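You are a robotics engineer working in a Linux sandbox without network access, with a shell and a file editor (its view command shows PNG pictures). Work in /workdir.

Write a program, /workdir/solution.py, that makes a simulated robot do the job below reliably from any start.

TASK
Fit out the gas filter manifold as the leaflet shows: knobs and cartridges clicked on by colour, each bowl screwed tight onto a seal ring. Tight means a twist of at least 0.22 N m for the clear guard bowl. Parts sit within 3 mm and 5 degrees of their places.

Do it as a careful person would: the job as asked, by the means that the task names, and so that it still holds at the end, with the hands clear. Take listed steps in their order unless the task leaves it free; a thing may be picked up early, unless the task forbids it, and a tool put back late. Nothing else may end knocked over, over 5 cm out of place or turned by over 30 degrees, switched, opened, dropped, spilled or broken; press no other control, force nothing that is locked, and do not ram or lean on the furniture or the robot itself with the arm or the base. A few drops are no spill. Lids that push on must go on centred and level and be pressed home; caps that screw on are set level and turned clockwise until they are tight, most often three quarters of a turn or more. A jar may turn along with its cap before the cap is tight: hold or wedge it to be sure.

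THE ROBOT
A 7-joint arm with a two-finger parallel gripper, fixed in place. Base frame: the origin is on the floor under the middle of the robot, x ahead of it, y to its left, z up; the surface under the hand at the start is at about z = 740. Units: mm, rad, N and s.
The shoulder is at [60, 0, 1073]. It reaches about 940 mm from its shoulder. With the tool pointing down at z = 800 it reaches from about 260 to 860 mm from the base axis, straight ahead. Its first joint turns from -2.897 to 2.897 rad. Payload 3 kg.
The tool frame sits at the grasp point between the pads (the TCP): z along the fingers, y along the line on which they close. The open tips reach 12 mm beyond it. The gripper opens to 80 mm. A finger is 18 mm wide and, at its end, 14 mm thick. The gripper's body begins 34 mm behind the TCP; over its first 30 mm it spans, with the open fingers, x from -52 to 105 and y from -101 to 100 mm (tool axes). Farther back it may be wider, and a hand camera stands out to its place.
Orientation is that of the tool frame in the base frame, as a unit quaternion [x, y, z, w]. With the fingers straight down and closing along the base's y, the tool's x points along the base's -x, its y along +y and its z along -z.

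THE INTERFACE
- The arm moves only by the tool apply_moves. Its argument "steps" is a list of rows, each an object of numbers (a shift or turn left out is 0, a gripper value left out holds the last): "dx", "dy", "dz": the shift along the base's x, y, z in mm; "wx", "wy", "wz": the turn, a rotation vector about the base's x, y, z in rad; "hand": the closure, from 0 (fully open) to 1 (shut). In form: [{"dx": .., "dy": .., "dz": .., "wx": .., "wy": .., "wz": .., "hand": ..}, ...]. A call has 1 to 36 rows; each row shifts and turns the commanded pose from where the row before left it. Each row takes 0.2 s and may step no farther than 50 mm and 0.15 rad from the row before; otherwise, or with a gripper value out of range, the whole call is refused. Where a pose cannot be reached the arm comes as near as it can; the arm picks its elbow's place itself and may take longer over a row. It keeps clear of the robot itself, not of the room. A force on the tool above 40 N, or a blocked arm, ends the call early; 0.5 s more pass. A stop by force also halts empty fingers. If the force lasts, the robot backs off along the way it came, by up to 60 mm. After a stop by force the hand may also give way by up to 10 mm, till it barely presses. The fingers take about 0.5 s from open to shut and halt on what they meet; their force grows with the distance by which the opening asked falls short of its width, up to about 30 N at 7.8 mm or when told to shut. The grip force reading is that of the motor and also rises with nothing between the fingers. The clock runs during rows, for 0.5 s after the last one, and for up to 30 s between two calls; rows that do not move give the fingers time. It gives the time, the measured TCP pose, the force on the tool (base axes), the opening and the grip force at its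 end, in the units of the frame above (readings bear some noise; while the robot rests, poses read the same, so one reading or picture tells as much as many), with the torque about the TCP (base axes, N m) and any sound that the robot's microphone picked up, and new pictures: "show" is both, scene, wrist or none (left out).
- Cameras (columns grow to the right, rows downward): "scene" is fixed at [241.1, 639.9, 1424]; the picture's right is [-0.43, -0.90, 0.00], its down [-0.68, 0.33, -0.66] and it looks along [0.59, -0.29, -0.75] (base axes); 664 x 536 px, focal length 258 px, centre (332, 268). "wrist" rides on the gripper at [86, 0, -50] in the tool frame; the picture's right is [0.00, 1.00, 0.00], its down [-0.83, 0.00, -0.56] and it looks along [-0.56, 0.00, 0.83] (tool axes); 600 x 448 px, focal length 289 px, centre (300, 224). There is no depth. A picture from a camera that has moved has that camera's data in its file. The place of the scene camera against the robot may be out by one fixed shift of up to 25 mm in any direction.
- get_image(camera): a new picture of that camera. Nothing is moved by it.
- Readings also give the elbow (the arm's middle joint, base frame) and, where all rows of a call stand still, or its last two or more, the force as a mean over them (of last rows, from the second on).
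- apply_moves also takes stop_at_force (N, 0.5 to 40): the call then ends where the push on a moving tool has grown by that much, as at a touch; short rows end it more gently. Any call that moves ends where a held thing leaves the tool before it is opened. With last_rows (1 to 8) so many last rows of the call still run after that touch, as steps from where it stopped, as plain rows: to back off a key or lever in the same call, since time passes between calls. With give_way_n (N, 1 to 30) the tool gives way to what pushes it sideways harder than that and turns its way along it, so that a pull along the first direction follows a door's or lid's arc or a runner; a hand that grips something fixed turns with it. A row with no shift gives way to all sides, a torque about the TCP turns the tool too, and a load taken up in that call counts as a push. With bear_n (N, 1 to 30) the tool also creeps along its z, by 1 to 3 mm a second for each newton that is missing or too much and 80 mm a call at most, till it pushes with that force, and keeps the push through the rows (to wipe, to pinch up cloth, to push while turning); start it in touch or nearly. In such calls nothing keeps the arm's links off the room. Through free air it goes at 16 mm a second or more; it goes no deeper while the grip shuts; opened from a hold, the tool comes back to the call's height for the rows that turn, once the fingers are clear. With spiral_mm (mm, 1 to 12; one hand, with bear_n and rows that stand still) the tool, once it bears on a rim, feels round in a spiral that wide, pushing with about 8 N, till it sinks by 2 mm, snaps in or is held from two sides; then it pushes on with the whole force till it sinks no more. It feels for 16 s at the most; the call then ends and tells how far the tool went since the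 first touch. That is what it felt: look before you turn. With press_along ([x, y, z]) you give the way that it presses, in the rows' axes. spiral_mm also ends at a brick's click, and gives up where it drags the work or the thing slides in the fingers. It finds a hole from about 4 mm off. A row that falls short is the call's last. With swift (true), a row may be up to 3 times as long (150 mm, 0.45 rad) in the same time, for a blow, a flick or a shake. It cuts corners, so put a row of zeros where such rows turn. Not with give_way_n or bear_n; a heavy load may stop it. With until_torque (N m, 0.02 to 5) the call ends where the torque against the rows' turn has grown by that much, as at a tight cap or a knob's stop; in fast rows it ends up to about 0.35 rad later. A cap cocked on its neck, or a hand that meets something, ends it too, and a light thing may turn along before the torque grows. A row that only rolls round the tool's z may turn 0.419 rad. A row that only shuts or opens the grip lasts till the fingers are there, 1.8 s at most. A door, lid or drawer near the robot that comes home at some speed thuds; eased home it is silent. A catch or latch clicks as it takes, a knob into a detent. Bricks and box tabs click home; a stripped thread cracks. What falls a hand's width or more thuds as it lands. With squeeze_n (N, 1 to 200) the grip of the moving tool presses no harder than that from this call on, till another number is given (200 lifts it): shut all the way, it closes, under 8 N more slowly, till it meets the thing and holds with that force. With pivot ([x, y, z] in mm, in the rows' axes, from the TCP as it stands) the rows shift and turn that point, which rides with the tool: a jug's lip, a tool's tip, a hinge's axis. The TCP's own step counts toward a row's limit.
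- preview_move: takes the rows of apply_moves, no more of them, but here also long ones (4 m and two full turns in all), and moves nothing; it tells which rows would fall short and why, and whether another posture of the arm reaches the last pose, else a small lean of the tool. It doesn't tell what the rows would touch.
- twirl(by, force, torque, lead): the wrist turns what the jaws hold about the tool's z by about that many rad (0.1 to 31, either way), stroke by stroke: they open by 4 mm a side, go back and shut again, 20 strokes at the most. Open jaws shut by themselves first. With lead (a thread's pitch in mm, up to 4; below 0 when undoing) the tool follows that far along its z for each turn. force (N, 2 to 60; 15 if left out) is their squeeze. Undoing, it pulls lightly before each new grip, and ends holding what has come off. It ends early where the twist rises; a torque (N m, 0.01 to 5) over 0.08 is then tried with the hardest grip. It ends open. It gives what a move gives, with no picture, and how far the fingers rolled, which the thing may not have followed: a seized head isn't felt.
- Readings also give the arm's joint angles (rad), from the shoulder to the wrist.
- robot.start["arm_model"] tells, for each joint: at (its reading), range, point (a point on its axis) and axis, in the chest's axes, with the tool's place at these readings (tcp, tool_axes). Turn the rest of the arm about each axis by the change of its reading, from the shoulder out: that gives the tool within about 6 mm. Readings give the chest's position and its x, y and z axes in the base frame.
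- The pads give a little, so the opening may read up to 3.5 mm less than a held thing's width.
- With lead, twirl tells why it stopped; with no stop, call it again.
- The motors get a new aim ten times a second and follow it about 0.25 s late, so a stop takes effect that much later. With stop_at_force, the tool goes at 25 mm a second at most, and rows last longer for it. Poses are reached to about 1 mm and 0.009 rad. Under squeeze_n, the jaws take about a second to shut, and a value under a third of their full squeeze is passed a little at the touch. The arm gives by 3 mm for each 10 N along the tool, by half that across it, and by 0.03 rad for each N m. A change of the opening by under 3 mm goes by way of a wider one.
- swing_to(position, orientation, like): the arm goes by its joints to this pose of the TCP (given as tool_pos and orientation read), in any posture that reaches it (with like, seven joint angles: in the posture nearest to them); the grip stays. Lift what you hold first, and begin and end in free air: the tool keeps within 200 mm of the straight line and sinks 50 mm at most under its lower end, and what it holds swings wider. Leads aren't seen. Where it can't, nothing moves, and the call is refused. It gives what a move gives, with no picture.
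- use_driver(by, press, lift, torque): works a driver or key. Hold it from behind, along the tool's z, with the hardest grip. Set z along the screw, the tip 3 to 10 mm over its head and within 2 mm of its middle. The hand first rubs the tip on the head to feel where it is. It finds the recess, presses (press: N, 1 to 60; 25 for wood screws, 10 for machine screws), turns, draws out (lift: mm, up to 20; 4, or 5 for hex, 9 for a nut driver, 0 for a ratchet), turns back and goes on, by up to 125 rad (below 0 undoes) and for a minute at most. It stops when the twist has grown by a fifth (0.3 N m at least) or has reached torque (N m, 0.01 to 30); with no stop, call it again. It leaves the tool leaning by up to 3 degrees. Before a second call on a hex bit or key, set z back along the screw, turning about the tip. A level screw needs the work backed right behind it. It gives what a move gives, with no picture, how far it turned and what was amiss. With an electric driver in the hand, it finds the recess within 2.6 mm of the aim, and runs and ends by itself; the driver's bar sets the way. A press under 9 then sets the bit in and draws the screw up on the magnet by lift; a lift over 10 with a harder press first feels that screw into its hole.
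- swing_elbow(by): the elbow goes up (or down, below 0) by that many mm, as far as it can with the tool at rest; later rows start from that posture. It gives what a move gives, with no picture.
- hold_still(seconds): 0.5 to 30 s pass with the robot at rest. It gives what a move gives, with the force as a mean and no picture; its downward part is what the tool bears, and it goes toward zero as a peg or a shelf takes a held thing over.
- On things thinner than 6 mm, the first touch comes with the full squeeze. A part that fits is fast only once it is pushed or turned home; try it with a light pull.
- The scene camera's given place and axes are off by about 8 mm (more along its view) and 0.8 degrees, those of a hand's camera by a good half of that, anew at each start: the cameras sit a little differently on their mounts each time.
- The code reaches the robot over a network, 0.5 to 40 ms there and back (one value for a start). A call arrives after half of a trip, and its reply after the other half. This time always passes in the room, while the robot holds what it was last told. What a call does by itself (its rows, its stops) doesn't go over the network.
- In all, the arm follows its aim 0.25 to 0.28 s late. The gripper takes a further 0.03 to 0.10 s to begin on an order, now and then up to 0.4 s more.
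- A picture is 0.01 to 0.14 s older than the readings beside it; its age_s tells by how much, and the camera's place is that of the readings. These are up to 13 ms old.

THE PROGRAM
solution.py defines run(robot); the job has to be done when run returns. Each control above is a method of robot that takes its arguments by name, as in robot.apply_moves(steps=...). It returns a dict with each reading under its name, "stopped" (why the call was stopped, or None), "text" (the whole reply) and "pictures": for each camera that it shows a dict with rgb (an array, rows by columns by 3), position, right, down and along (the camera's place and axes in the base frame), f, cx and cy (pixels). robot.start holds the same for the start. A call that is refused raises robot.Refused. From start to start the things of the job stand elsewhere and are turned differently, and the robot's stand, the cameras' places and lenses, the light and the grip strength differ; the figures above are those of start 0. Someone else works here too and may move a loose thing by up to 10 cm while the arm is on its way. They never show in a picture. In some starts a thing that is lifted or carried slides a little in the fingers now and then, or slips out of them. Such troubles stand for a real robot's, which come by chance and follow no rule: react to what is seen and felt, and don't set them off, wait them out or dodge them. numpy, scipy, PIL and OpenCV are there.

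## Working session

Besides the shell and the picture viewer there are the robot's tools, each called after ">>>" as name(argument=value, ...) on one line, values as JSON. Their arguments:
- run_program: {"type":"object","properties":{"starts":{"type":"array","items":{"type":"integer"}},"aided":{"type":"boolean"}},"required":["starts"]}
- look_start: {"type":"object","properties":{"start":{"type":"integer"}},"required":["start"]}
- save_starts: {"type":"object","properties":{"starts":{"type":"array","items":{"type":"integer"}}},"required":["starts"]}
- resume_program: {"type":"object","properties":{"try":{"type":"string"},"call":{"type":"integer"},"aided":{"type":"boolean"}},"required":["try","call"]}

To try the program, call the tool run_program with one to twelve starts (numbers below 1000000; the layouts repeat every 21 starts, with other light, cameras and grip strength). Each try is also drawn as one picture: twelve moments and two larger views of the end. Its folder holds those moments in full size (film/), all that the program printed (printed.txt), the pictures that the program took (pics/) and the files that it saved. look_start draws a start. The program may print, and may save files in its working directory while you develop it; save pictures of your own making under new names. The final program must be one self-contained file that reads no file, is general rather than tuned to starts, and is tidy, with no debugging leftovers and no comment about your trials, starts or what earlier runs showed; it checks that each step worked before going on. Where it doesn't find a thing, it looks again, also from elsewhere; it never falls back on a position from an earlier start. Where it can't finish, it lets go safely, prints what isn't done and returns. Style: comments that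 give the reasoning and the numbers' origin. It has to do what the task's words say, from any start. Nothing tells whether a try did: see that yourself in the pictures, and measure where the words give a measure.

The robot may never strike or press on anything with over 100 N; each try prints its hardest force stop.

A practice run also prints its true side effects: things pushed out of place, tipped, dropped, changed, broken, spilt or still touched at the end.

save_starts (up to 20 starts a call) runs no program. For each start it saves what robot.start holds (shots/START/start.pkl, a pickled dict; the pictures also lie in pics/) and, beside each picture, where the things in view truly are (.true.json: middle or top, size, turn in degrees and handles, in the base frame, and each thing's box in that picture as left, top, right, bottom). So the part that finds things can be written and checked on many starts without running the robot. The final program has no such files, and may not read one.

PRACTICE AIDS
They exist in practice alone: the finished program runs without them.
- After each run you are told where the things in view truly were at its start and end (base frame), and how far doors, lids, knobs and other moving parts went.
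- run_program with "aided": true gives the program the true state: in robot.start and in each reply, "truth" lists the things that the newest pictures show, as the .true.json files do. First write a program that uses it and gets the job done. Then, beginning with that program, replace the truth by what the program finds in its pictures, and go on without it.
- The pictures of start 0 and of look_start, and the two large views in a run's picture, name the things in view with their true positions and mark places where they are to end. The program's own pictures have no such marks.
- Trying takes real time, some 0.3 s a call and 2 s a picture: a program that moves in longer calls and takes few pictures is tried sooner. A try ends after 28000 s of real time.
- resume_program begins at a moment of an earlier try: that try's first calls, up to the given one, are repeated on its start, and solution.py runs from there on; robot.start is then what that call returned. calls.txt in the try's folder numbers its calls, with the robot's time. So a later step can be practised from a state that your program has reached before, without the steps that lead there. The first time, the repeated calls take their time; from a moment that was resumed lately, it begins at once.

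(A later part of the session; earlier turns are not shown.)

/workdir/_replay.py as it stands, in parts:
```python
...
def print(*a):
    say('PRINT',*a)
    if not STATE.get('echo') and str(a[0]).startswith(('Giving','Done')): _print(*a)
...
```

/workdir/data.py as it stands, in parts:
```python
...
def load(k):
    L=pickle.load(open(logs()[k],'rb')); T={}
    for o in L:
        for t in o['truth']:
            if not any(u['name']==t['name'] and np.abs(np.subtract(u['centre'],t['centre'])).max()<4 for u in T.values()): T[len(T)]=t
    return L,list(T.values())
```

View /tmp/l.png

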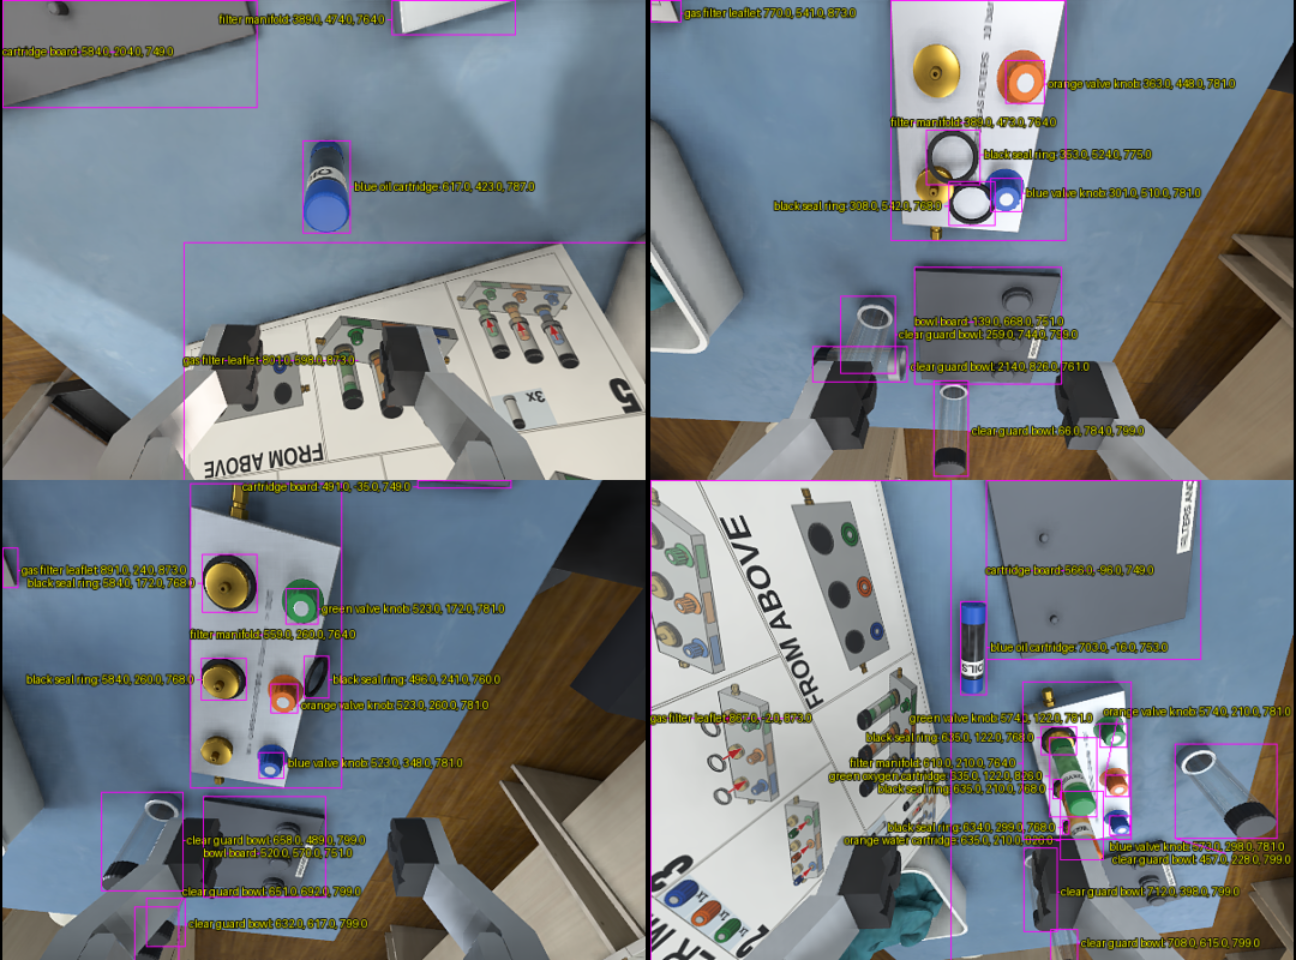

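```bash
cd /workdir; python3 - <<'E'
import pickle,glob,numpy as np
w=[]
for d in glob.glob('runs/03[12]_*'):
    for n,k,r in pickle.load(open(d+'/log.pkl','rb')):
        if isinstance(r,dict) and r.get('gripper_width',99)<12: w.append(r['gripper_width'])
print(sorted(w))
E
for k in cartridge bowl; do python3 t_cover.py $k 0 5 11 14 20 > /tmp/cov_$k.txt 2>&1 & done; wait; cat /tmp/cov_*.txt; grep -n "opening_for\|by_ends\|\.judge(\|Thing(part.shape, 110" src/*.py
```

```text
[0.0, 0.0, 0.0, 0.0, 0.0, 0.0, 0.0, 0.0, 0.0, 0.0, 0.0, 0.0, 0.0, 0.0, 0.0, 0.0, 0.0, 0.0, 0.0, 0.0, 0.0, 0.0, 0.0, 0.0, 0.1, 0.1, 0.1, 0.1, 0.1, 0.1, 0.1, 0.1, 0.1, 0.1, 0.1, 0.1, 0.1, 0.1, 0.2, 0.2, 0.2, 0.2, 0.3, 0.3, 0.3, 0.3]
0 bowl 0.7 0.85 2.0 16
5 bowl 0.675 0.9 1.3 16
11 bowl 0.8 0.95 1.0 11
14 bowl 0.975 1.0 1.0 5
20 bowl 0.75 0.9 1.2 13
0 cartridge 0.675 0.825 1.6 17
5 cartridge 0.725 0.825 1.1 14
11 cartridge 0.675 0.825 1.3 14
14 cartridge 0.975 1.0 1.4 5
20 cartridge 0.675 0.85 1.0 15
src/7_hand.py:35:def opening_for(shape):
src/7_hand.py:64:def by_ends(grip):
src/7_hand.py:128:        skin = hand_skin(opening_for(self.part.shape))
src/7_hand.py:154:            cost[some] = self.judge(tool_p[some], tool_R[some], drop)
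src/7_hand.py:232:        cost = self.judge(p, R, 0)
src/8_job.py:208:        arm.jaws(opening_for(part.shape))
src/8_job.py:237:        if not by_ends(grip):  # the pads bring the axis into the plane between them, turning it where they take it
src/8_job.py:258:        width = part.shape.length if by_ends(self.grip) else 2 * part.shape.radius
src/8_job.py:269:        arm.jaws(opening_for(part.shape))
src/8_job.py:379:        grip = Thing(part.shape, 110 * UP, DOWN)
src/8_job.py:399:        arm.jaws(opening_for(part.shape))
```

```bash
cd /workdir && wc -l src/* && cat build.sh && cat src/7_hand.py
```

```text
   73 src/1_base.py
  203 src/2_arm.py
  149 src/3_view.py
  218 src/4_shapes.py
  177 src/5_find.py
  195 src/6_scene.py
  238 src/7_hand.py
  475 src/8_job.py
 1728 total
#!/bin/bash
cd /workdir; cat src/[0-9]*.py "$@" > solution.py; python3 -m py_compile solution.py
# ---------------------------------------------------------------------------
# Choosing grips and places that keep the hand clear
# ---------------------------------------------------------------------------

GAP = 6.5     # between an open finger and the part: twice what eye and arm may be out together
HOVER = 110   # from this far above its goal the camera has the goal in the middle of the picture
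SLIDE = 24    # room below a carried part: held by its top, it may slide 22 mm before it leaves the pads
CRUISE = TABLE + 160  # over the tallest thing that may have been moved: a bowl on the manifold, at 149
FINE_SPINS = yawed(np.arange(48) * np.pi / 24)
SPINS = FINE_SPINS[::2]

# Where the pads take a part, the best first: heights along its axis, and how far beyond
# the TCP that point lies. The tips end 12.3 beyond it, so 11.7 picks a ring off the table.
HOLDS = {"knob": ((8.5, 12, 5), (6.5, 9)), "ring": ((2,), (8.3, 9.5, 11.7)),
         "cartridge": ((82, 47, 20), (3, 7)), "bowl": ((108, 60, 30), (2, 6))}


def box_skin(low, high, step):
    points = grid(*(span(a, b, step) for a, b in zip(low, high)))
    return points[((points == low) | (points == high)).any(1)]


# Palm, its back, a plug, the camera with its bracket and the last link, as the
# scene camera shows them. Each is taken 4 mm larger, since it swings wider than the tips.
BODY = np.concatenate([box_skin(np.subtract(low, 4), np.add(high, 4), 11) for low, high in (
    ((-24, -102, -50), (24, 102, -34)), ((-32, -104, -100), (32, 104, -50)), ((-53, -22, -70), (-20, 22, -43)),
    ((70, -20, -90), (97, 20, -45)), ((25, -20, -90), (114, 20, -55)), ((-50, -95, -170), (50, 50, -100)))])
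WRIST = 50 * unit(box_skin((-1, -1, -1), (1, 1, 1), 0.7))


def hand_skin(opening):
    return np.concatenate([BODY, *(box_skin(low, high, 4) for low, high in finger_boxes(opening))])


def opening_for(shape):
    return 2 * (shape.radius + GAP)


def grips_for(shape, cramped=False):
    """The ways to hold a part, as its poses in the tool frame, with a cost for each.

    The pads close square to the axis; the fingers may lie at any slant to it. The steps are finer
    about 50 degrees: those slants alone both lift a lying part off the table and stand it up.
    In a cramped place any hold along the part will do, up to 3 mm from the tips' ends, and as
    far out of square as the gap lets it lie between them; the pads turn a long part as they close.
    """
    grips, costs, slants = [], [], np.radians([*range(-165, 181, 15), -52.5, 52.5])
    heights, depths = HOLDS[shape.kind]
    holds = grid(slants, [0], heights, depths)
    if cramped and shape.kind != "ring":
        holds = grid(slants, [0, -0.35, 0.35], span(7, shape.length - 7, 20), [*depths, 9.5])
    if cramped and shape.kind == "knob":  # short enough to be taken by its ends, should it lie along a wall
        holds = np.r_[holds, grid([0], [-np.pi / 2, np.pi / 2], [shape.length / 2], depths)]
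    for slant, skew, height, depth in holds:
        R = turn([0, slant, 0]) @ DOWN @ turn([skew, 0, 0])
        grip = Thing(shape, depth * UP - height * R[:, 2], R)
        if not grip.covers(BODY, 0).any() and (shape.kind != "ring" or abs(slant) < 0.3):
            lever = abs(height - shape.length / 2) * abs(np.sin(slant))  # lets the weight twist it in the pads
            grips.append(grip)
            costs.append(lever / 80 + 0.1 * (depth - depths[0]) + 0.1 * (height != heights[0]) + abs(skew))
    return grips, np.array(costs)


def by_ends(grip):
    return abs(grip.axis[1]) > 0.9


class Planner:
    """Judges hand poses against a height map of everything but the part being handled.

    The hand always comes and goes straight up, so a pose that is clear has a clear way too.
    For a part in a cramped place it tries more and worse poses, and leaves the wrist less room.
    """

    def __init__(self, scene, model, part=None, cramped=False):
        self.scene, self.model, self.plan, self.part, self.cramped = scene, model, scene.plan, part, cramped
        self.heights = np.maximum(scene.relief([scene.manifold, *scene.boards, *scene.others(part)]), scene.heaps)
        # Sideways room: 2 mm is needed and 6 is welcome; 14 is kept while carrying, and 30 in fast moves.
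        self.widened = {room: cv2.dilate(self.heights, self.plan.disc(room)) for room in (2, 6, 14, 30)}

    def depths(self, skin, p, R, room):
        """How deep each point of a skin lies in the widened map, for rows of poses."""
        points = p[:, None] + skin @ R.transpose(0, 2, 1)
        return self.widened[room][self.plan.cells(points)] - points[..., 2]

    def wrist_depth(self, q):
        joints = self.model.forward(q)[0]
        balls = np.stack([(joints[:, 3] + 2 * joints[:, 5]) / 3, joints[:, 5], joints[:, 6]], 1)
        points = (balls[:, :, None] + WRIST).reshape(len(q), -1, 3)
        return (self.widened[30][self.plan.cells(points)] - points[..., 2]).max(1) + (3 if self.cramped else 25)

    def profile(self, corners, skin, room, floor=TABLE):
        """The path through corners in polar form, raised in one hump till the skin has that room all round."""
        path = np.concatenate([np.linspace(a, b, 60) for a, b in zip(corners, corners[1:])])
        p, R = self.model.pose(path)
        rise = np.max([self.depths(skin, p, R, room).max(1) + max(room, SLIDE),
                       self.wrist_depth(self.model.solve(p, R)[0]),
                       floor - p[:, 2] - (R[:, 2] @ skin.T).min(1)], 0)
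        z = ndimage.maximum_filter1d(p[:, 2] + np.maximum(rise, 0), 5, mode="nearest")
        path[:, 2] = np.minimum(np.maximum.accumulate(z), np.maximum.accumulate(z[::-1])[::-1])
        return path

    def ways(self, first, last, skin):
        """Yields paths between polar poses, the best first; the arm is drawn in only if it must be.

        An empty hand cruises high if it can. A part is carried low, round its neighbours
        rather than over them, so that it would neither fall far nor off the table.
        """
        drawn_in = [[end[0], 500, max(end[2], TABLE + 200), 0, 0, end[5]] for end in (first, last)]
        if self.part:
            start, R = self.model.pose(first)
            asides = start + 120 * SPINS[::2, 0]  # a little over half the palm's width
            asides = asides[distance_to(~self.scene.table, self.plan)[self.plan.cells(asides)] > 100]
            routes = [(first, last)] + [(first, self.model.polar(p, R, -first[5]), last) for p in asides]
            yield from sorted((self.profile(route, skin, 14) for route in routes), key=self.carrying_cost)[:4]
        for floor in (TABLE,) if self.part else (CRUISE, TABLE):
            for route in ((first, last), (first, *drawn_in, last)):
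                yield self.profile(route, skin, 30, floor)

    def carrying_cost(self, path):
        """The mean height, with 25 mm of way counted as one more, and a strained arm as many."""
        p, R = self.model.pose(path)
        strain = np.minimum(self.model.solve(p[::6], R[::6])[1], 3)
        return p[:, 2].mean() + norm(np.diff(p[:, :2], axis=0)).sum() / 25 + 30 * strain.max()

    def judge(self, p, R, drop):
        """Cost of rows of hand poses. drop: how far above its pose the fingers may be stopped."""
        skin = hand_skin(opening_for(self.part.shape))
        sunk = self.depths(skin, p, R, 2).max(1)
        cost, free = np.full(len(p), np.inf), sunk < drop
        if free.any():
            p, R = p[free], R[free]
            q, strain = self.model.solve(p, R)
            crowded = sum(np.sqrt(np.sum(self.depths(skin, p, R, room) > 3, 1)) for room in (6, 14))
            cost[free] = (strain + self.model.solve(p + HOVER * UP, R)[1] + np.where(self.wrist_depth(q) > 0, np.inf, 0)
                          + crowded / 10 + 0.1 * np.maximum(sunk[free] + 2 - max(drop, 0), 0)
                          + 2 * (1 + R[:, 2, 2]) + 3 * np.abs(R[:, 2, 1]) + 0.1 * np.abs(q[:, 6]))
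            for failed_p, failed_R in self.scene.failures:
                cost[free] += 2 * ((norm(p - failed_p) < 15) & (norm(rotvec(R @ failed_R.T)) < 0.4))
        return cost

    def reach(self, grips, p, R, drop):
        """For each grip (rows) and each pose of the part (columns): the least cost, and the tool's axes for it."""
        grip_p, grip_R = np.array([grip.p for grip in grips]), np.array([grip.R.T for grip in grips])
        # At 1 rad of lean the palm has come lower than the tips. The pads close within 15 degrees
        # of level, or at worst 30, where the lower finger meets the table beside a lying part.
        spins, bank = (FINE_SPINS, 0.51) if self.cramped else (SPINS, 0.27)
        tool_R = (R[:, None] @ spins) @ grip_R[:, None, None]
        tool_p = p[:, None] - np.einsum("gksij,gj->gksi", tool_R, grip_p)
        tried = np.argwhere((tool_R[..., 2, 2] < -np.cos(1.0)) & (np.abs(tool_R[..., 2, 1]) < bank))
        cost = np.full(tool_p.shape[:3], np.inf)
        for first in range(0, len(tried), 400):
            some = tuple(tried[first:first + 400].T)
            cost[some] = self.judge(tool_p[some], tool_R[some], drop)
        best = cost.argmin(2)[..., None, None, None]
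        return cost.min(2), np.take_along_axis(tool_R, best, 2)[:, :, 0]

    def spots(self):
        """Up to three roomy places on the bare table, half way out, where the arm is nimblest."""
        room = distance_to((self.heights > TABLE) | ~self.scene.bare, self.plan)
        points = self.plan.points(np.indices(room.shape).transpose(1, 2, 0))
        radius = norm(points - self.model.shoulder[:2])
        merit = np.minimum(room, 110) - 0.25 * np.abs(radius - 500) - 0.12 * norm(points - self.scene.manifold.p[:2])
        merit[(room < self.part.shape.length / 2 + 25) | (radius > 700)] = -np.inf
        spots = []
        while len(spots) < 3 and np.isfinite(merit.max()):
            spots.append(np.r_[points[np.unravel_index(merit.argmax(), merit.shape)], TABLE])
            merit[norm(points - spots[-1][:2]) < 70] = -np.inf
        return np.reshape(spots, (-1, 3))

    def rests(self, spots, tilt):
        """Poses of the part on the spots, tipped by that angle toward each of twelve sides."""
        shape = self.part.shape
        axes = np.tile(SPINS[::2 if tilt else 24] @ [np.sin(tilt), 0, np.cos(tilt)], (len(spots), 1))
        p = np.repeat(spots, 12 if tilt else 1, 0) - shape.length / 2 * axes
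        p[:, 2] += TABLE - lowest(shape, p, axes)
        return p, frame_along(axes)

    def stands(self, grips, spots):
        """Poses, costs and tool axes for standing the part up. A knob is so squat that it may be let go tipped."""
        tilts = (0, 0.3, 0.55) if self.part.shape.kind == "knob" else (0,)
        p, R = map(np.concatenate, zip(*(self.rests(spots, tilt) for tilt in tilts)))
        cost, tool = self.reach(grips, p, R, 5)
        return p, R, cost + 4 * angle_between(R[:, :, 2], UP), tool

    def goals(self, grips, seat):
        """Yields where the part can go, the best first: a name, its poses, and costs and tool axes by grip."""
        if seat:
            cost, tool = self.reach(grips, seat.p[None], seat.R[None], 3)
            slant = np.array([[angle_between(grip.axis, -UP)] for grip in grips])
            yield "seat", seat.p[None], seat.R[None], cost + 4 * slant, tool
        spots = self.spots()
        yield "stand", *self.stands(grips, spots)
        if self.part.shape.kind == "ring":
            return
        # Last, it is laid so that the next grip can stand it up. From head down the hand may not turn
        # it all the way, and lets it go 0.3 rad short, to fall flat; or first takes it to where there is room.
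        flat = self.rests(spots, np.pi / 2)
        next_grips = [grip for grip in grips_for(self.part.shape)[0] if angle_between(grip.axis, -UP) < 1.4]
        onward = self.stands(next_grips, spots[:1])[2].min(1, initial=np.inf, keepdims=True)
        onward = (self.reach(next_grips, *flat, -0.8)[0] + onward).min(0)
        for poses in (flat, self.rests(spots, np.pi / 2 + 0.3), self.rests(spots, np.pi)):
            cost, tool = self.reach(grips, *poses, 3)
            yield "lay", *poses, cost + onward, tool

    def choose_grip(self, seat):
        """The grip and the tool's axes that bring the part furthest toward its seat, or None."""
        part = self.part
        grips, costs = grips_for(part.shape, self.cramped)
        cost, tool = self.reach(grips, part.p[None], frame_along(part.axis)[None], -0.8)
        costs, possible = costs + cost[:, 0], np.flatnonzero(np.isfinite(cost[:, 0]))
        if not len(possible):
            return None
        if self.cramped:  # any free spot is a gain
            return grips[costs.argmin()], tool[costs.argmin(), 0]
        for *_, onward, _ in self.goals([grips[k] for k in possible], seat if part.standing else None):
            total = costs[possible] + onward.min(1, initial=np.inf)
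            if np.isfinite(total.min()):
                best = possible[total.argmin()]
                return grips[best], tool[best, 0]
        return None

    def choose_goal(self, grip, seat):
        """For the grip as it is: the goal's name, the part's pose there and the tool's axes."""
        for name, p, R, cost, tool in self.goals([grip], seat):
            if np.isfinite(cost).any():
                best = cost[0].argmin()
                return name, Thing(grip.shape, p[best], R[best]), tool[0, best]
        # No way of resting suits this hold: with the fingers straight down, the part is let go as it hangs.
        spots = self.spots() + (max(grip.skin(4)[:, 2].max(), TIPS) + 1) * UP
        p, R = np.repeat(spots, len(SPINS), 0), np.tile(SPINS @ DOWN, (len(spots), 1, 1))
        cost = self.judge(p, R, 0)
        if not np.isfinite(cost).any():
            raise Trouble(f"there is no place to put the {self.part}")
        p, R = p[cost.argmin()], R[cost.argmin()]
        return "lay", Thing(grip.shape, p + R @ grip.p, R @ grip.R), R
```

```bash
cd /workdir && cat src/8_job.py
```

```text
# ---------------------------------------------------------------------------
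# The job
# ---------------------------------------------------------------------------

# Headings (from the shoulder's line of sight), slants and distances of the camera.
CALIBRATION = ((0, 0.55, 330), (1.2, 0.55, 290), (1.2, 0.2, 290), (-1.2, 0.2, 290), (-1.2, 0.55, 290))
WIDE = ((-1.1, 0.55, 370), (0, 0.7, 380), (0, 0.25, 370), (1.1, 0.55, 370))
CLOSE = ((-1.3, 0.6, 230), (0, 0.75, 230), (0, 0.2, 230), (1.3, 0.6, 230))
TIGHT = 0.3  # N m: the task's 0.22 with room for the error of the reading
PITCH = 2.0  # how far a bowl sinks in one turn


class Job:
    def __init__(self, robot):
        self.robot, self.arm = robot, Arm(robot)
        self.random = np.random.default_rng(0)
        self.mount = np.zeros(6)
        self.scene = None
        self.hunts_left = 0           # searches of the whole table that may still end in vain
        self.part = self.grip = None  # the part in the hand, and its pose in the tool frame
        picture = robot.start["pictures"]["wrist"]
        self.eye = (picture["position"] - self.arm.p) @ self.arm.R
        self.sight = np.array(picture["along"]) @ self.arm.R

    # Moving and looking

    def planner(self, part, cramped=False):
        return Planner(self.scene, self.arm.model, part, cramped)

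    def travel(self, p, R):
        """To a pose, or to as near above it as leaves room all round."""
        arm, skin, step = self.arm, hand_skin(self.arm.width), 40
        if self.part:  # gently, as one carries small things near a table's edge
            skin, step = np.r_[skin, self.grip.skin(8)], 14
        ways = self.planner(self.part).ways(arm.polar, arm.model.polar(p, R), skin)
        if not any(arm.sweep(path, step) for path in ways):
            arm.unwind()
            raise Trouble("the arm finds no way there")

    def lower(self, by):
        """Straight down among things. A touch sends the hand back up, to see what has changed."""
        arm = self.arm
        if by > 0 and (arm.shift(-by * UP, step=5, stop_at_force=5) or "pop" in arm.heard):  # pop: a part came off
            self.check_grip()
            self.scene.failures.append((arm.p, arm.R))
            if self.part:  # it is stood aside, and what is fitted looked over, before it goes down there again
                self.part.misses += 1
                self.part.standing = False
            arm.shift(20 * UP, step=5)
            self.hunt(arm.p)
            raise Trouble("the hand touched something on its way down")

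    def look(self):
        """A picture from the hand. It also shows whether a held part has shifted."""
        arm, part, grip = self.arm, self.part, self.grip
        arm.shift(np.zeros(3), show="wrist")  # a row at rest, since a picture is older than the readings
        view = View(arm.reply["pictures"]["wrist"], arm, self.mount)
        if part:
            if search_hold(grip, arm, view):
                part.standing = False  # such a hold is too unsure for a seat: the part is stood up and taken anew
            part.p, part.R = arm.p + arm.R @ grip.p, arm.R @ grip.R
            view.in_front.append(part.skin(8))
            view.remount(self.mount)
        return view

    def look_round(self, target, vantages):
        """Pictures of a point from several sides; flatter ones where the arm does not reach over it."""
        model, views = self.arm.model, []
        bearing = model.polar(target, DOWN)[0]
        for heading, slant, distance in vantages:
            tips = np.arctan2(-self.sight[0], self.sight[2]) - slant - span(0, 0.9, 0.1)
            R = yawed(bearing + heading) @ turn(np.outer(tips, [0, 1, 0])) @ DOWN
            p = target - R @ (self.eye + distance * self.sight)
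            for easy in np.flatnonzero(model.solve(p, R)[1] < 1)[:1]:
                try:
                    self.travel(p[easy], R[easy])
                    views.append(self.look())
                except Trouble as trouble:
                    print(f"One view is left out: {trouble}.")
        return views

    # Finding

    def find_manifold(self):
        """Pans over the table till the manifold shows; seen from five sides it also calibrates the camera."""
        arm = self.arm
        for bearing in (None, 0.5, 1.0, -0.5, 0, -1.0, 1.5, -1.5):
            if bearing is not None:  # at a height that clears the leaflet
                path = np.linspace(arm.polar, [bearing, 480, 0, 0, 0, 0], 40)
                path[:, 2] = TABLE + 320
                arm.sweep(path)
            value, found = search_manifold(self.look(), self.random)
            if value < 0.45:  # other things reach 0.3
                continue
            found.p[2] = TABLE
            self.scene = self.scene or Scene(found, self.random)
            self.scene.manifold = found
            self.scene.move_fitted()
            views = self.look_round(found.at(0, 0, DECK), CALIBRATION)
            if len(views) > 2 and fit(found, views, leeway([20, 20, 0], [0, 0, 0.05]), self.scene.parts,
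                                      reaches=(12, 9, 6, 4, 3, 2, 2, 2), mount=self.mount).min() > 0.45:
                self.scene.move_fitted()
                return views
        raise Trouble("the manifold is not to be found")

    def survey(self):
        """Maps the table: the parts lie about the boards on either side of the manifold."""
        views = self.find_manifold()
        for side in (-1, 1):
            views += self.look_round(self.scene.manifold.at(20, 330 * side, 60), WIDE[::-side])
        self.scene.map_table(views)
        for shape, count in self.missing():
            self.scene.find_parts(shape, count, views)

    def missing(self):
        """Shapes of which parts are not accounted for, and how many; the plainest to see first."""
        needed = [(make(colour), 1) for make in (cartridge, knob) for colour in STATIONS] + [(ring(), 3), (bowl(), 3)]
        known = [(part.shape.kind, part.shape.colour) for part in self.scene.parts]
        counts = [(shape, count - known.count((shape.kind, shape.colour))) for shape, count in needed]
        return [(shape, count) for shape, count in counts if count > 0]

    def hunt(self, near):
        """Checks the loose parts about a point and looks for missing ones: there first, then all over the table."""
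        scene, near = self.scene, np.r_[near[:2], TABLE + 30]
        places = sorted((scene.manifold.at(x, y, 30) for x in (-150, 80) for y in (-450, -150, 150, 450)),
                        key=lambda place: norm(place - near)) if self.hunts_left else []
        views = []
        for place, vantages in [(near, CLOSE), (near, WIDE[::-1]), *((place, WIDE) for place in places)]:
            views = views[-4:] + self.look_round(place, vantages)
            for part in scene.loose():
                seeing = nearest_views(part.middle, views)
                nearby = part is not self.part and len(seeing) > 1 and norm(part.middle - place) < 220
                if nearby and scene.likeness(part, seeing) < 0.35:
                    scene.parts.remove(part)
            known = len(scene.parts)
            for shape, count in self.missing() if len(views) > 2 else []:
                scene.find_parts(shape, count, views)
            for part in scene.parts[known:]:
                part.views = views if place is near and norm(part.middle - near) < 130 else []
            if not self.missing():
                return
        self.hunts_left = max(self.hunts_left - 1, 0)

    def find_again(self, part):
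        """Forgets where a part was thought to be, and looks for it from there."""
        self.scene.parts.remove(part)
        self.hunt(part.middle)

    def measure_manifold(self, views):
        """It stands loose, so it is measured anew before and after each part goes on."""
        scene, stand, others = self.scene, self.scene.manifold, self.scene.others(self.part)
        if sum(stand.outline(view, others)[2].sum() for view in views) < 15:
            return  # a slanted hand may get only a glimpse of one edge, which would mislead
        fits = []
        for reaches in ((3, 2, 2), (10, 7, 5, 3, 2, 2)):  # the wide search alone may take shadows for edges
            moved = Thing(stand.shape, stand.p, stand.R)
            share = fit(moved, views, leeway([3, 3, 0], [0, 0, 0.02]), others, reaches=reaches).max()
            fits.append((share, moved))
        share, moved = max(fits, key=lambda pair: pair[0])
        if share < 0.35:
            self.find_manifold()
            raise Trouble("the manifold was not where it had been")
        scene.manifold = moved
        scene.move_fitted()

    # Picking up

    def next_move(self, kind):
        """The part to take next, with its grip: one in the way, else one that is due.

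        Where there is no good grip on it, its neighbours go first; a cramped grip is the last resort.
        """
        scene, shoulder = self.scene, self.arm.model.shoulder
        due = sorted((part for part in scene.loose() if part.shape.kind == kind),
                     key=lambda part: (not part.standing, norm(part.p - shoulder)))
        for wanted in ([part for part in scene.loose() if scene.in_the_way(part)], due):
            gaps = {other: min(norm(other.middle - part.middle) for part in wanted)
                    for other in scene.loose() if wanted and other not in wanted}
            neighbours = [other for other in gaps if gaps[other] < 170]  # within the sweep of the palm and the camera
            neighbours.sort(key=lambda other: gaps[other] - other.middle[2])  # the near and the tall hinder most
            for part, cramped in [(part, False) for part in wanted + neighbours] + [(part, True) for part in wanted]:
                if not part.standing and not part.views:  # which way up it lies shows only from near by
                    self.find_again(part)
                    return None
                choice = self.planner(part, cramped).choose_grip(self.seat_for(part, kind))
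                if choice:
                    return part, *choice
        for part in due[:1]:
            self.find_again(part)
        raise Trouble(f"no {kind} can be gripped" if due else f"a {kind} is not to be found")

    def seat_for(self, part, kind):
        """The part as it would sit on the manifold; None if its turn has not come or something lies there."""
        scene = self.scene
        for colour, place in scene.free_seats(part.shape.kind).items():
            if part.shape.kind == kind and part.shape.colour in (colour, None):
                seat = Thing(part.shape, scene.manifold.at(*place), scene.manifold.R, place)
                column = seat.p + np.outer(span(0, 100, 5), UP)
                strays = [other for other in scene.loose() if other is not part]
                if not any(other.covers(column, part.shape.radius + 3).any() for other in strays):
                    return seat
        return None

    def approach(self, part, grip, R):
        """Brings the open fingers round a part, making sure on the way that it is still there."""
        arm, scene = self.arm, self.scene
        self.travel(part.p - R @ grip.p + HOVER * UP, R)
        arm.jaws(opening_for(part.shape))
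        views = list(part.views)
        for last in (False, True):
            views.append(self.look())
            scene.refine(part, views)
            if scene.likeness(part, views[-1:]) < 0.4:
                self.find_again(part)
                raise Trouble(f"the {part} was not where it had been")
            if not last and scene.seems_reversed(part, views[-1:]):
                part.p, part.R, part.standing = part.at(0, 0, part.shape.length), part.R @ DOWN, False
                part.views = views
                raise Trouble(f"the {part} is the other way round")
            R = turn(swing(R @ grip.axis, part.axis)) @ R
            p = part.p - R @ grip.p
            arm.align(R)
            arm.settle(np.r_[p[:2], arm.p[2]], 0.8 if last else 2.0)
            if not last:
                self.lower(arm.p[2] - p[2] - 45)  # at 45 the tips are still above the part
        if not arm.shift((p[2] - arm.p[2]) * UP, step=4, stop_at_force=4):
            arm.settle(p, 0.8)
        elif arm.p[2] > p[2] + 3:
            scene.failures.append((p, R))
            arm.shift(20 * UP, step=5)
            self.find_again(part)
            raise Trouble(f"the fingers met something at the {part}")

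    def pick(self, part, grip, R):
        arm = self.arm
        self.approach(part, grip, R)
        if not by_ends(grip):  # the pads bring the axis into the plane between them, turning it where they take it
            axis, height = unit(part.axis @ arm.R * [1, 0, 1]), (arm.p - part.p) @ part.axis
            foot = (part.at(0, 0, height) - arm.p) @ arm.R * [1, 0, 1] - height * axis
            grip = Thing(part.shape, foot, np.c_[np.cross([0, 1, 0], axis), [0, 1, 0], axis])
        self.part, self.grip = part, grip
        arm.jaws(0)
        self.check_grip()
        start = arm.aim_p
        if arm.shift(15 * UP, step=3, rest=3, stop_at_force=12) or arm.force[2] < -3:  # no part weighs over 1 N
            self.check_grip()
            self.scene.failures.append((start, R))
            arm.line(start, step=3, stop_at_force=12)
            self.let_go()
            self.find_again(part)
            raise Trouble(f"the {part} is caught")

    def check_grip(self):
        """The opening reads up to 3.5 mm less than the width held, and a bowl is 5 thinner than its collar."""
        part = self.part
        if not part:
            return
        width = part.shape.length if by_ends(self.grip) else 2 * part.shape.radius
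        if not -10 < self.arm.width - width < 2.5:
            self.scene.failures.append((self.arm.p, self.arm.R))
            self.let_go()
            self.find_again(part)
            raise Trouble(f"the {part} is not in the fingers")

    def let_go(self):
        arm, part = self.arm, self.part
        part.p, part.R, part.views = arm.p + arm.R @ self.grip.p, arm.R @ self.grip.R, []
        self.part = self.grip = None
        arm.jaws(opening_for(part.shape))

    # Putting down

    def put(self, kind):
        """Takes the held part to its seat, or else to a free spot from where the next grip can."""
        arm, part, grip = self.arm, self.part, self.grip
        seat = self.seat_for(part, kind) if part.standing and part.misses < 2 else None
        name, goal, R = self.planner(part).choose_goal(grip, seat)
        goal, entry = (seat, SEATS[kind][2]) if name == "seat" else (goal, 0)
        self.travel(goal.p - R @ grip.p + (entry + 35) * UP, R)
        views = []
        for last in (False, True):
            self.check_grip()
            views.append(self.look())
            if (goal is seat and not part.standing) or angle_between(part.axis, goal.axis) > 0.1:
                raise Trouble(f"the {part} has gone askew in the fingers")
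            if goal is seat:
                self.measure_manifold(views)
                seat.p = self.scene.manifold.at(*seat.seat)
            if not last:
                arm.settle(np.r_[goal.p[:2], part.p[2]], 1.5, grip.p)
                self.lower(part.p[2] - goal.p[2] - entry - 14)
        if goal is seat:
            arm.settle(seat.p + (entry + 5) * UP, 0.45, grip.p)
            self.seat_part(seat)
        else:
            self.set_down(name)

    def set_down(self, name):
        arm, part = self.arm, self.part
        arm.shift(-min(28, arm.tips - TABLE - 1.5) * UP, step=1.2, stop_at_force=2.5)
        self.check_grip()
        self.let_go()
        part.standing = name == "stand"
        if part.standing:
            part.p, part.R = np.r_[part.middle[:2], TABLE], np.eye(3)
        else:  # should it have to be laid down once more, then in another way
            self.scene.failures.append((arm.p, arm.R))
        arm.shift(45 * UP, step=8)
        if part.misses > 1:  # it may be the wrong way up
            self.find_again(part)

    # Fitting

    def above(self, seat):
        """How far the held part still is from its seat."""
        return (self.arm.p + self.arm.R @ self.grip.p - seat.p)[2]

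    def press(self, seat, force, step=1.0):
        """Down till the part bears with that force. It aims well past home: the arm gives 0.3 mm for each newton."""
        self.arm.shift(-(self.above(seat) + 0.3 * force + 10) * UP, step=step, stop_at_force=force)
        self.check_grip()
        return self.arm.heard

    def feel(self):
        """From a rim, feels round for the hole."""
        self.arm.shift(np.zeros(3), bear_n=9, spiral_mm=4, press_along=[0, 0, -1])
        self.arm.take_aim()
        self.check_grip()
        return self.arm.heard

    def click_on(self, seat):
        """A knob snaps at 2 N and a cartridge at 10. Unheard, a part is tried with a light pull."""
        force = {"knob": 6, "cartridge": 15}[seat.shape.kind]
        if "snap" in self.press(seat, force, 0.8) or "snap" in self.feel() or "snap" in self.press(seat, force, 0.8):
            return True
        resists = self.above(seat) < 3 and self.arm.shift(6 * UP, step=0.3, stop_at_force=3.5)
        return bool(resists) and self.above(seat) < 4

    def work_on(self, seat):
        """A ring has 0.6 mm of play, and swings in the pads where it catches: it is worked on in small circles."""
        arm, entry = self.arm, SEATS["ring"][2]
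        rows = np.arange(32)
        for radius in (1.5, 2.2, 2.8):
            top = arm.aim_p + (entry + 3 - self.above(seat)) * UP
            helix = top + yawed(rows * np.pi / 4)[:, 0] * radius - np.outer(rows * 0.35, UP)
            arm.line(top, step=3)
            if not arm.follow([(p, arm.aim_R) for p in helix], stop_at_force=16):
                arm.line(np.r_[top[:2], arm.aim_p[2]])
            self.press(seat, 7)
            if arm.tips < seat.p[2] + 1.5 or self.above(seat) < 2.5:  # caught on one side, it stays 6 mm high
                arm.shift(1.2 * UP)  # the tips are not to scrape the deck as they open
                return True
        return False

    def set_on(self, seat):
        """A bowl comes to rest on its thread 6 mm short of home, but on top of the boss at 8."""
        self.press(seat, 4)
        if self.above(seat) > SHORT + 1.2:
            self.feel()
        return self.above(seat) < SHORT + 4

    def seat_part(self, seat):
        arm, part = self.arm, self.part
        kind = part.shape.kind
        if not {"ring": self.work_on, "bowl": self.set_on}.get(kind, self.click_on)(seat):
            part.misses += 1
            arm.shift(20 * UP, step=3, stop_at_force=15)
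            raise Trouble(f"the {part} did not go onto its seat")
        self.let_go()
        if kind == "bowl":
            self.screw(part, seat)
        part.seat = seat.seat
        self.scene.move_fitted()
        arm.shift(50 * UP, step=8)

    def screw(self, part, seat):
        """Turns a bowl that rests on its thread till it is tight. The hand takes it anew, square on the thread."""
        arm = self.arm
        grip = Thing(part.shape, 110 * UP, DOWN)
        part.p, part.R = seat.p + SHORT * UP, seat.R
        if angle_between(arm.R[:, 2], -UP) > 0.05 or arm.p[2] < part.at(0, 0, 100)[2]:
            R = self.planner(part).reach([grip], part.p[None], part.R[None], 0)[1][0, 0]
            arm.shift(45 * UP, step=8)
            self.travel(part.at(0, 0, 155), R)
            self.measure_manifold([self.look()])
            part.p = self.scene.manifold.at(*seat.seat) + SHORT * UP
            arm.settle(np.r_[part.p[:2], arm.p[2]], 0.8)
            self.lower(arm.p[2] - part.at(0, 0, 110)[2])
        arm.settle(part.at(0, 0, 110), 0.4)
        turned = 0
        for _ in range(4):
            rolled, why = arm.twirl(12, force=25, torque=TIGHT, lead=PITCH)
            turned += rolled
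            if "torque" in why and turned * PITCH / (2 * np.pi) > SHORT - 1.5:
                return
            if why and "torque" not in why:
                break
        arm.twirl(-min(turned + 2, 31), force=25, lead=-PITCH)  # it is cocked, or the thread has not taken
        arm.jaws(opening_for(part.shape))
        arm.shift(45 * UP, step=8)
        self.find_again(part)
        raise Trouble(f"the {part} did not come tight on its ring")

    def inspect(self):
        """Looks over the uppermost part on each stem and port. One that is not home counts as loose again."""
        scene = self.scene
        fitted = [part for kind in SEATS for part in scene.parts if part.seat and part.shape.kind == kind]
        if not fitted:
            return
        views = self.look_round(scene.manifold.at(0, 0, 60), CLOSE)
        if len(views) < 3:
            raise Trouble("the manifold cannot be seen from all sides")
        self.measure_manifold(views)
        for part in {part.seat[:2]: part for part in fitted}.values():
            if not scene.is_home(part, views):
                self.find_again(part)
                raise Trouble(f"the {part} does not sit right")

    # The whole

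    def fit_all(self, kinds):
        """Takes up parts and puts them down till every seat of these kinds is filled, the earlier kinds first."""
        self.hunts_left, upset = 3, False
        for _ in range(24):  # a part may take three moves, and its neighbours some more
            try:
                self.check_grip()
                due = [kind for kind in kinds if self.scene.free_seats(kind)]
                if not self.part and (upset or not due):  # a mishap may have undone what was fitted
                    self.inspect()
                    upset = False
                    if not due:
                        return
                if not self.part:
                    if self.missing() and self.hunts_left:
                        self.hunt(self.scene.manifold.p)
                    move = self.next_move(due[0])
                    if not move:
                        continue
                    self.pick(*move)
                self.put(due[0] if due else None)
            except (Trouble, self.robot.Refused) as trouble:
                print(f"Trying again: {trouble}.")
                upset = True
        raise Trouble(f"the tries at the {kinds[-1]}s are used up")

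    def give_up(self):
        """Puts down what the hand holds: on a free spot if there is one, else where it is."""
        if self.part:
            self.part.misses = 0
            try:
                self.put(None)
            except (Trouble, self.robot.Refused):
                if self.part:
                    self.arm.shift(-max(self.arm.p[2] - TABLE, 0) * UP, step=3, stop_at_force=3)
                    self.let_go()
        for kind in SEATS:
            for colour in self.scene.free_seats(kind) if self.scene else STATIONS:
                print(f"Not done: the {kind} at the {colour} station.")

    def run(self):
        arm = self.arm
        try:
            arm.line(np.r_[arm.p[:2], max(arm.p[2], TABLE + 300)])
            self.survey()
            for step in range(len(SEATS)):
                self.fit_all(list(SEATS)[:step + 1])
            print("Done: all knobs, rings, cartridges and bowls are fitted.")
        except (Trouble, self.robot.Refused) as trouble:
            print(f"Giving up: {trouble}.")
            self.give_up()
        arm.shift(60 * UP, step=10)


def run(robot):
    Job(robot).run()
```

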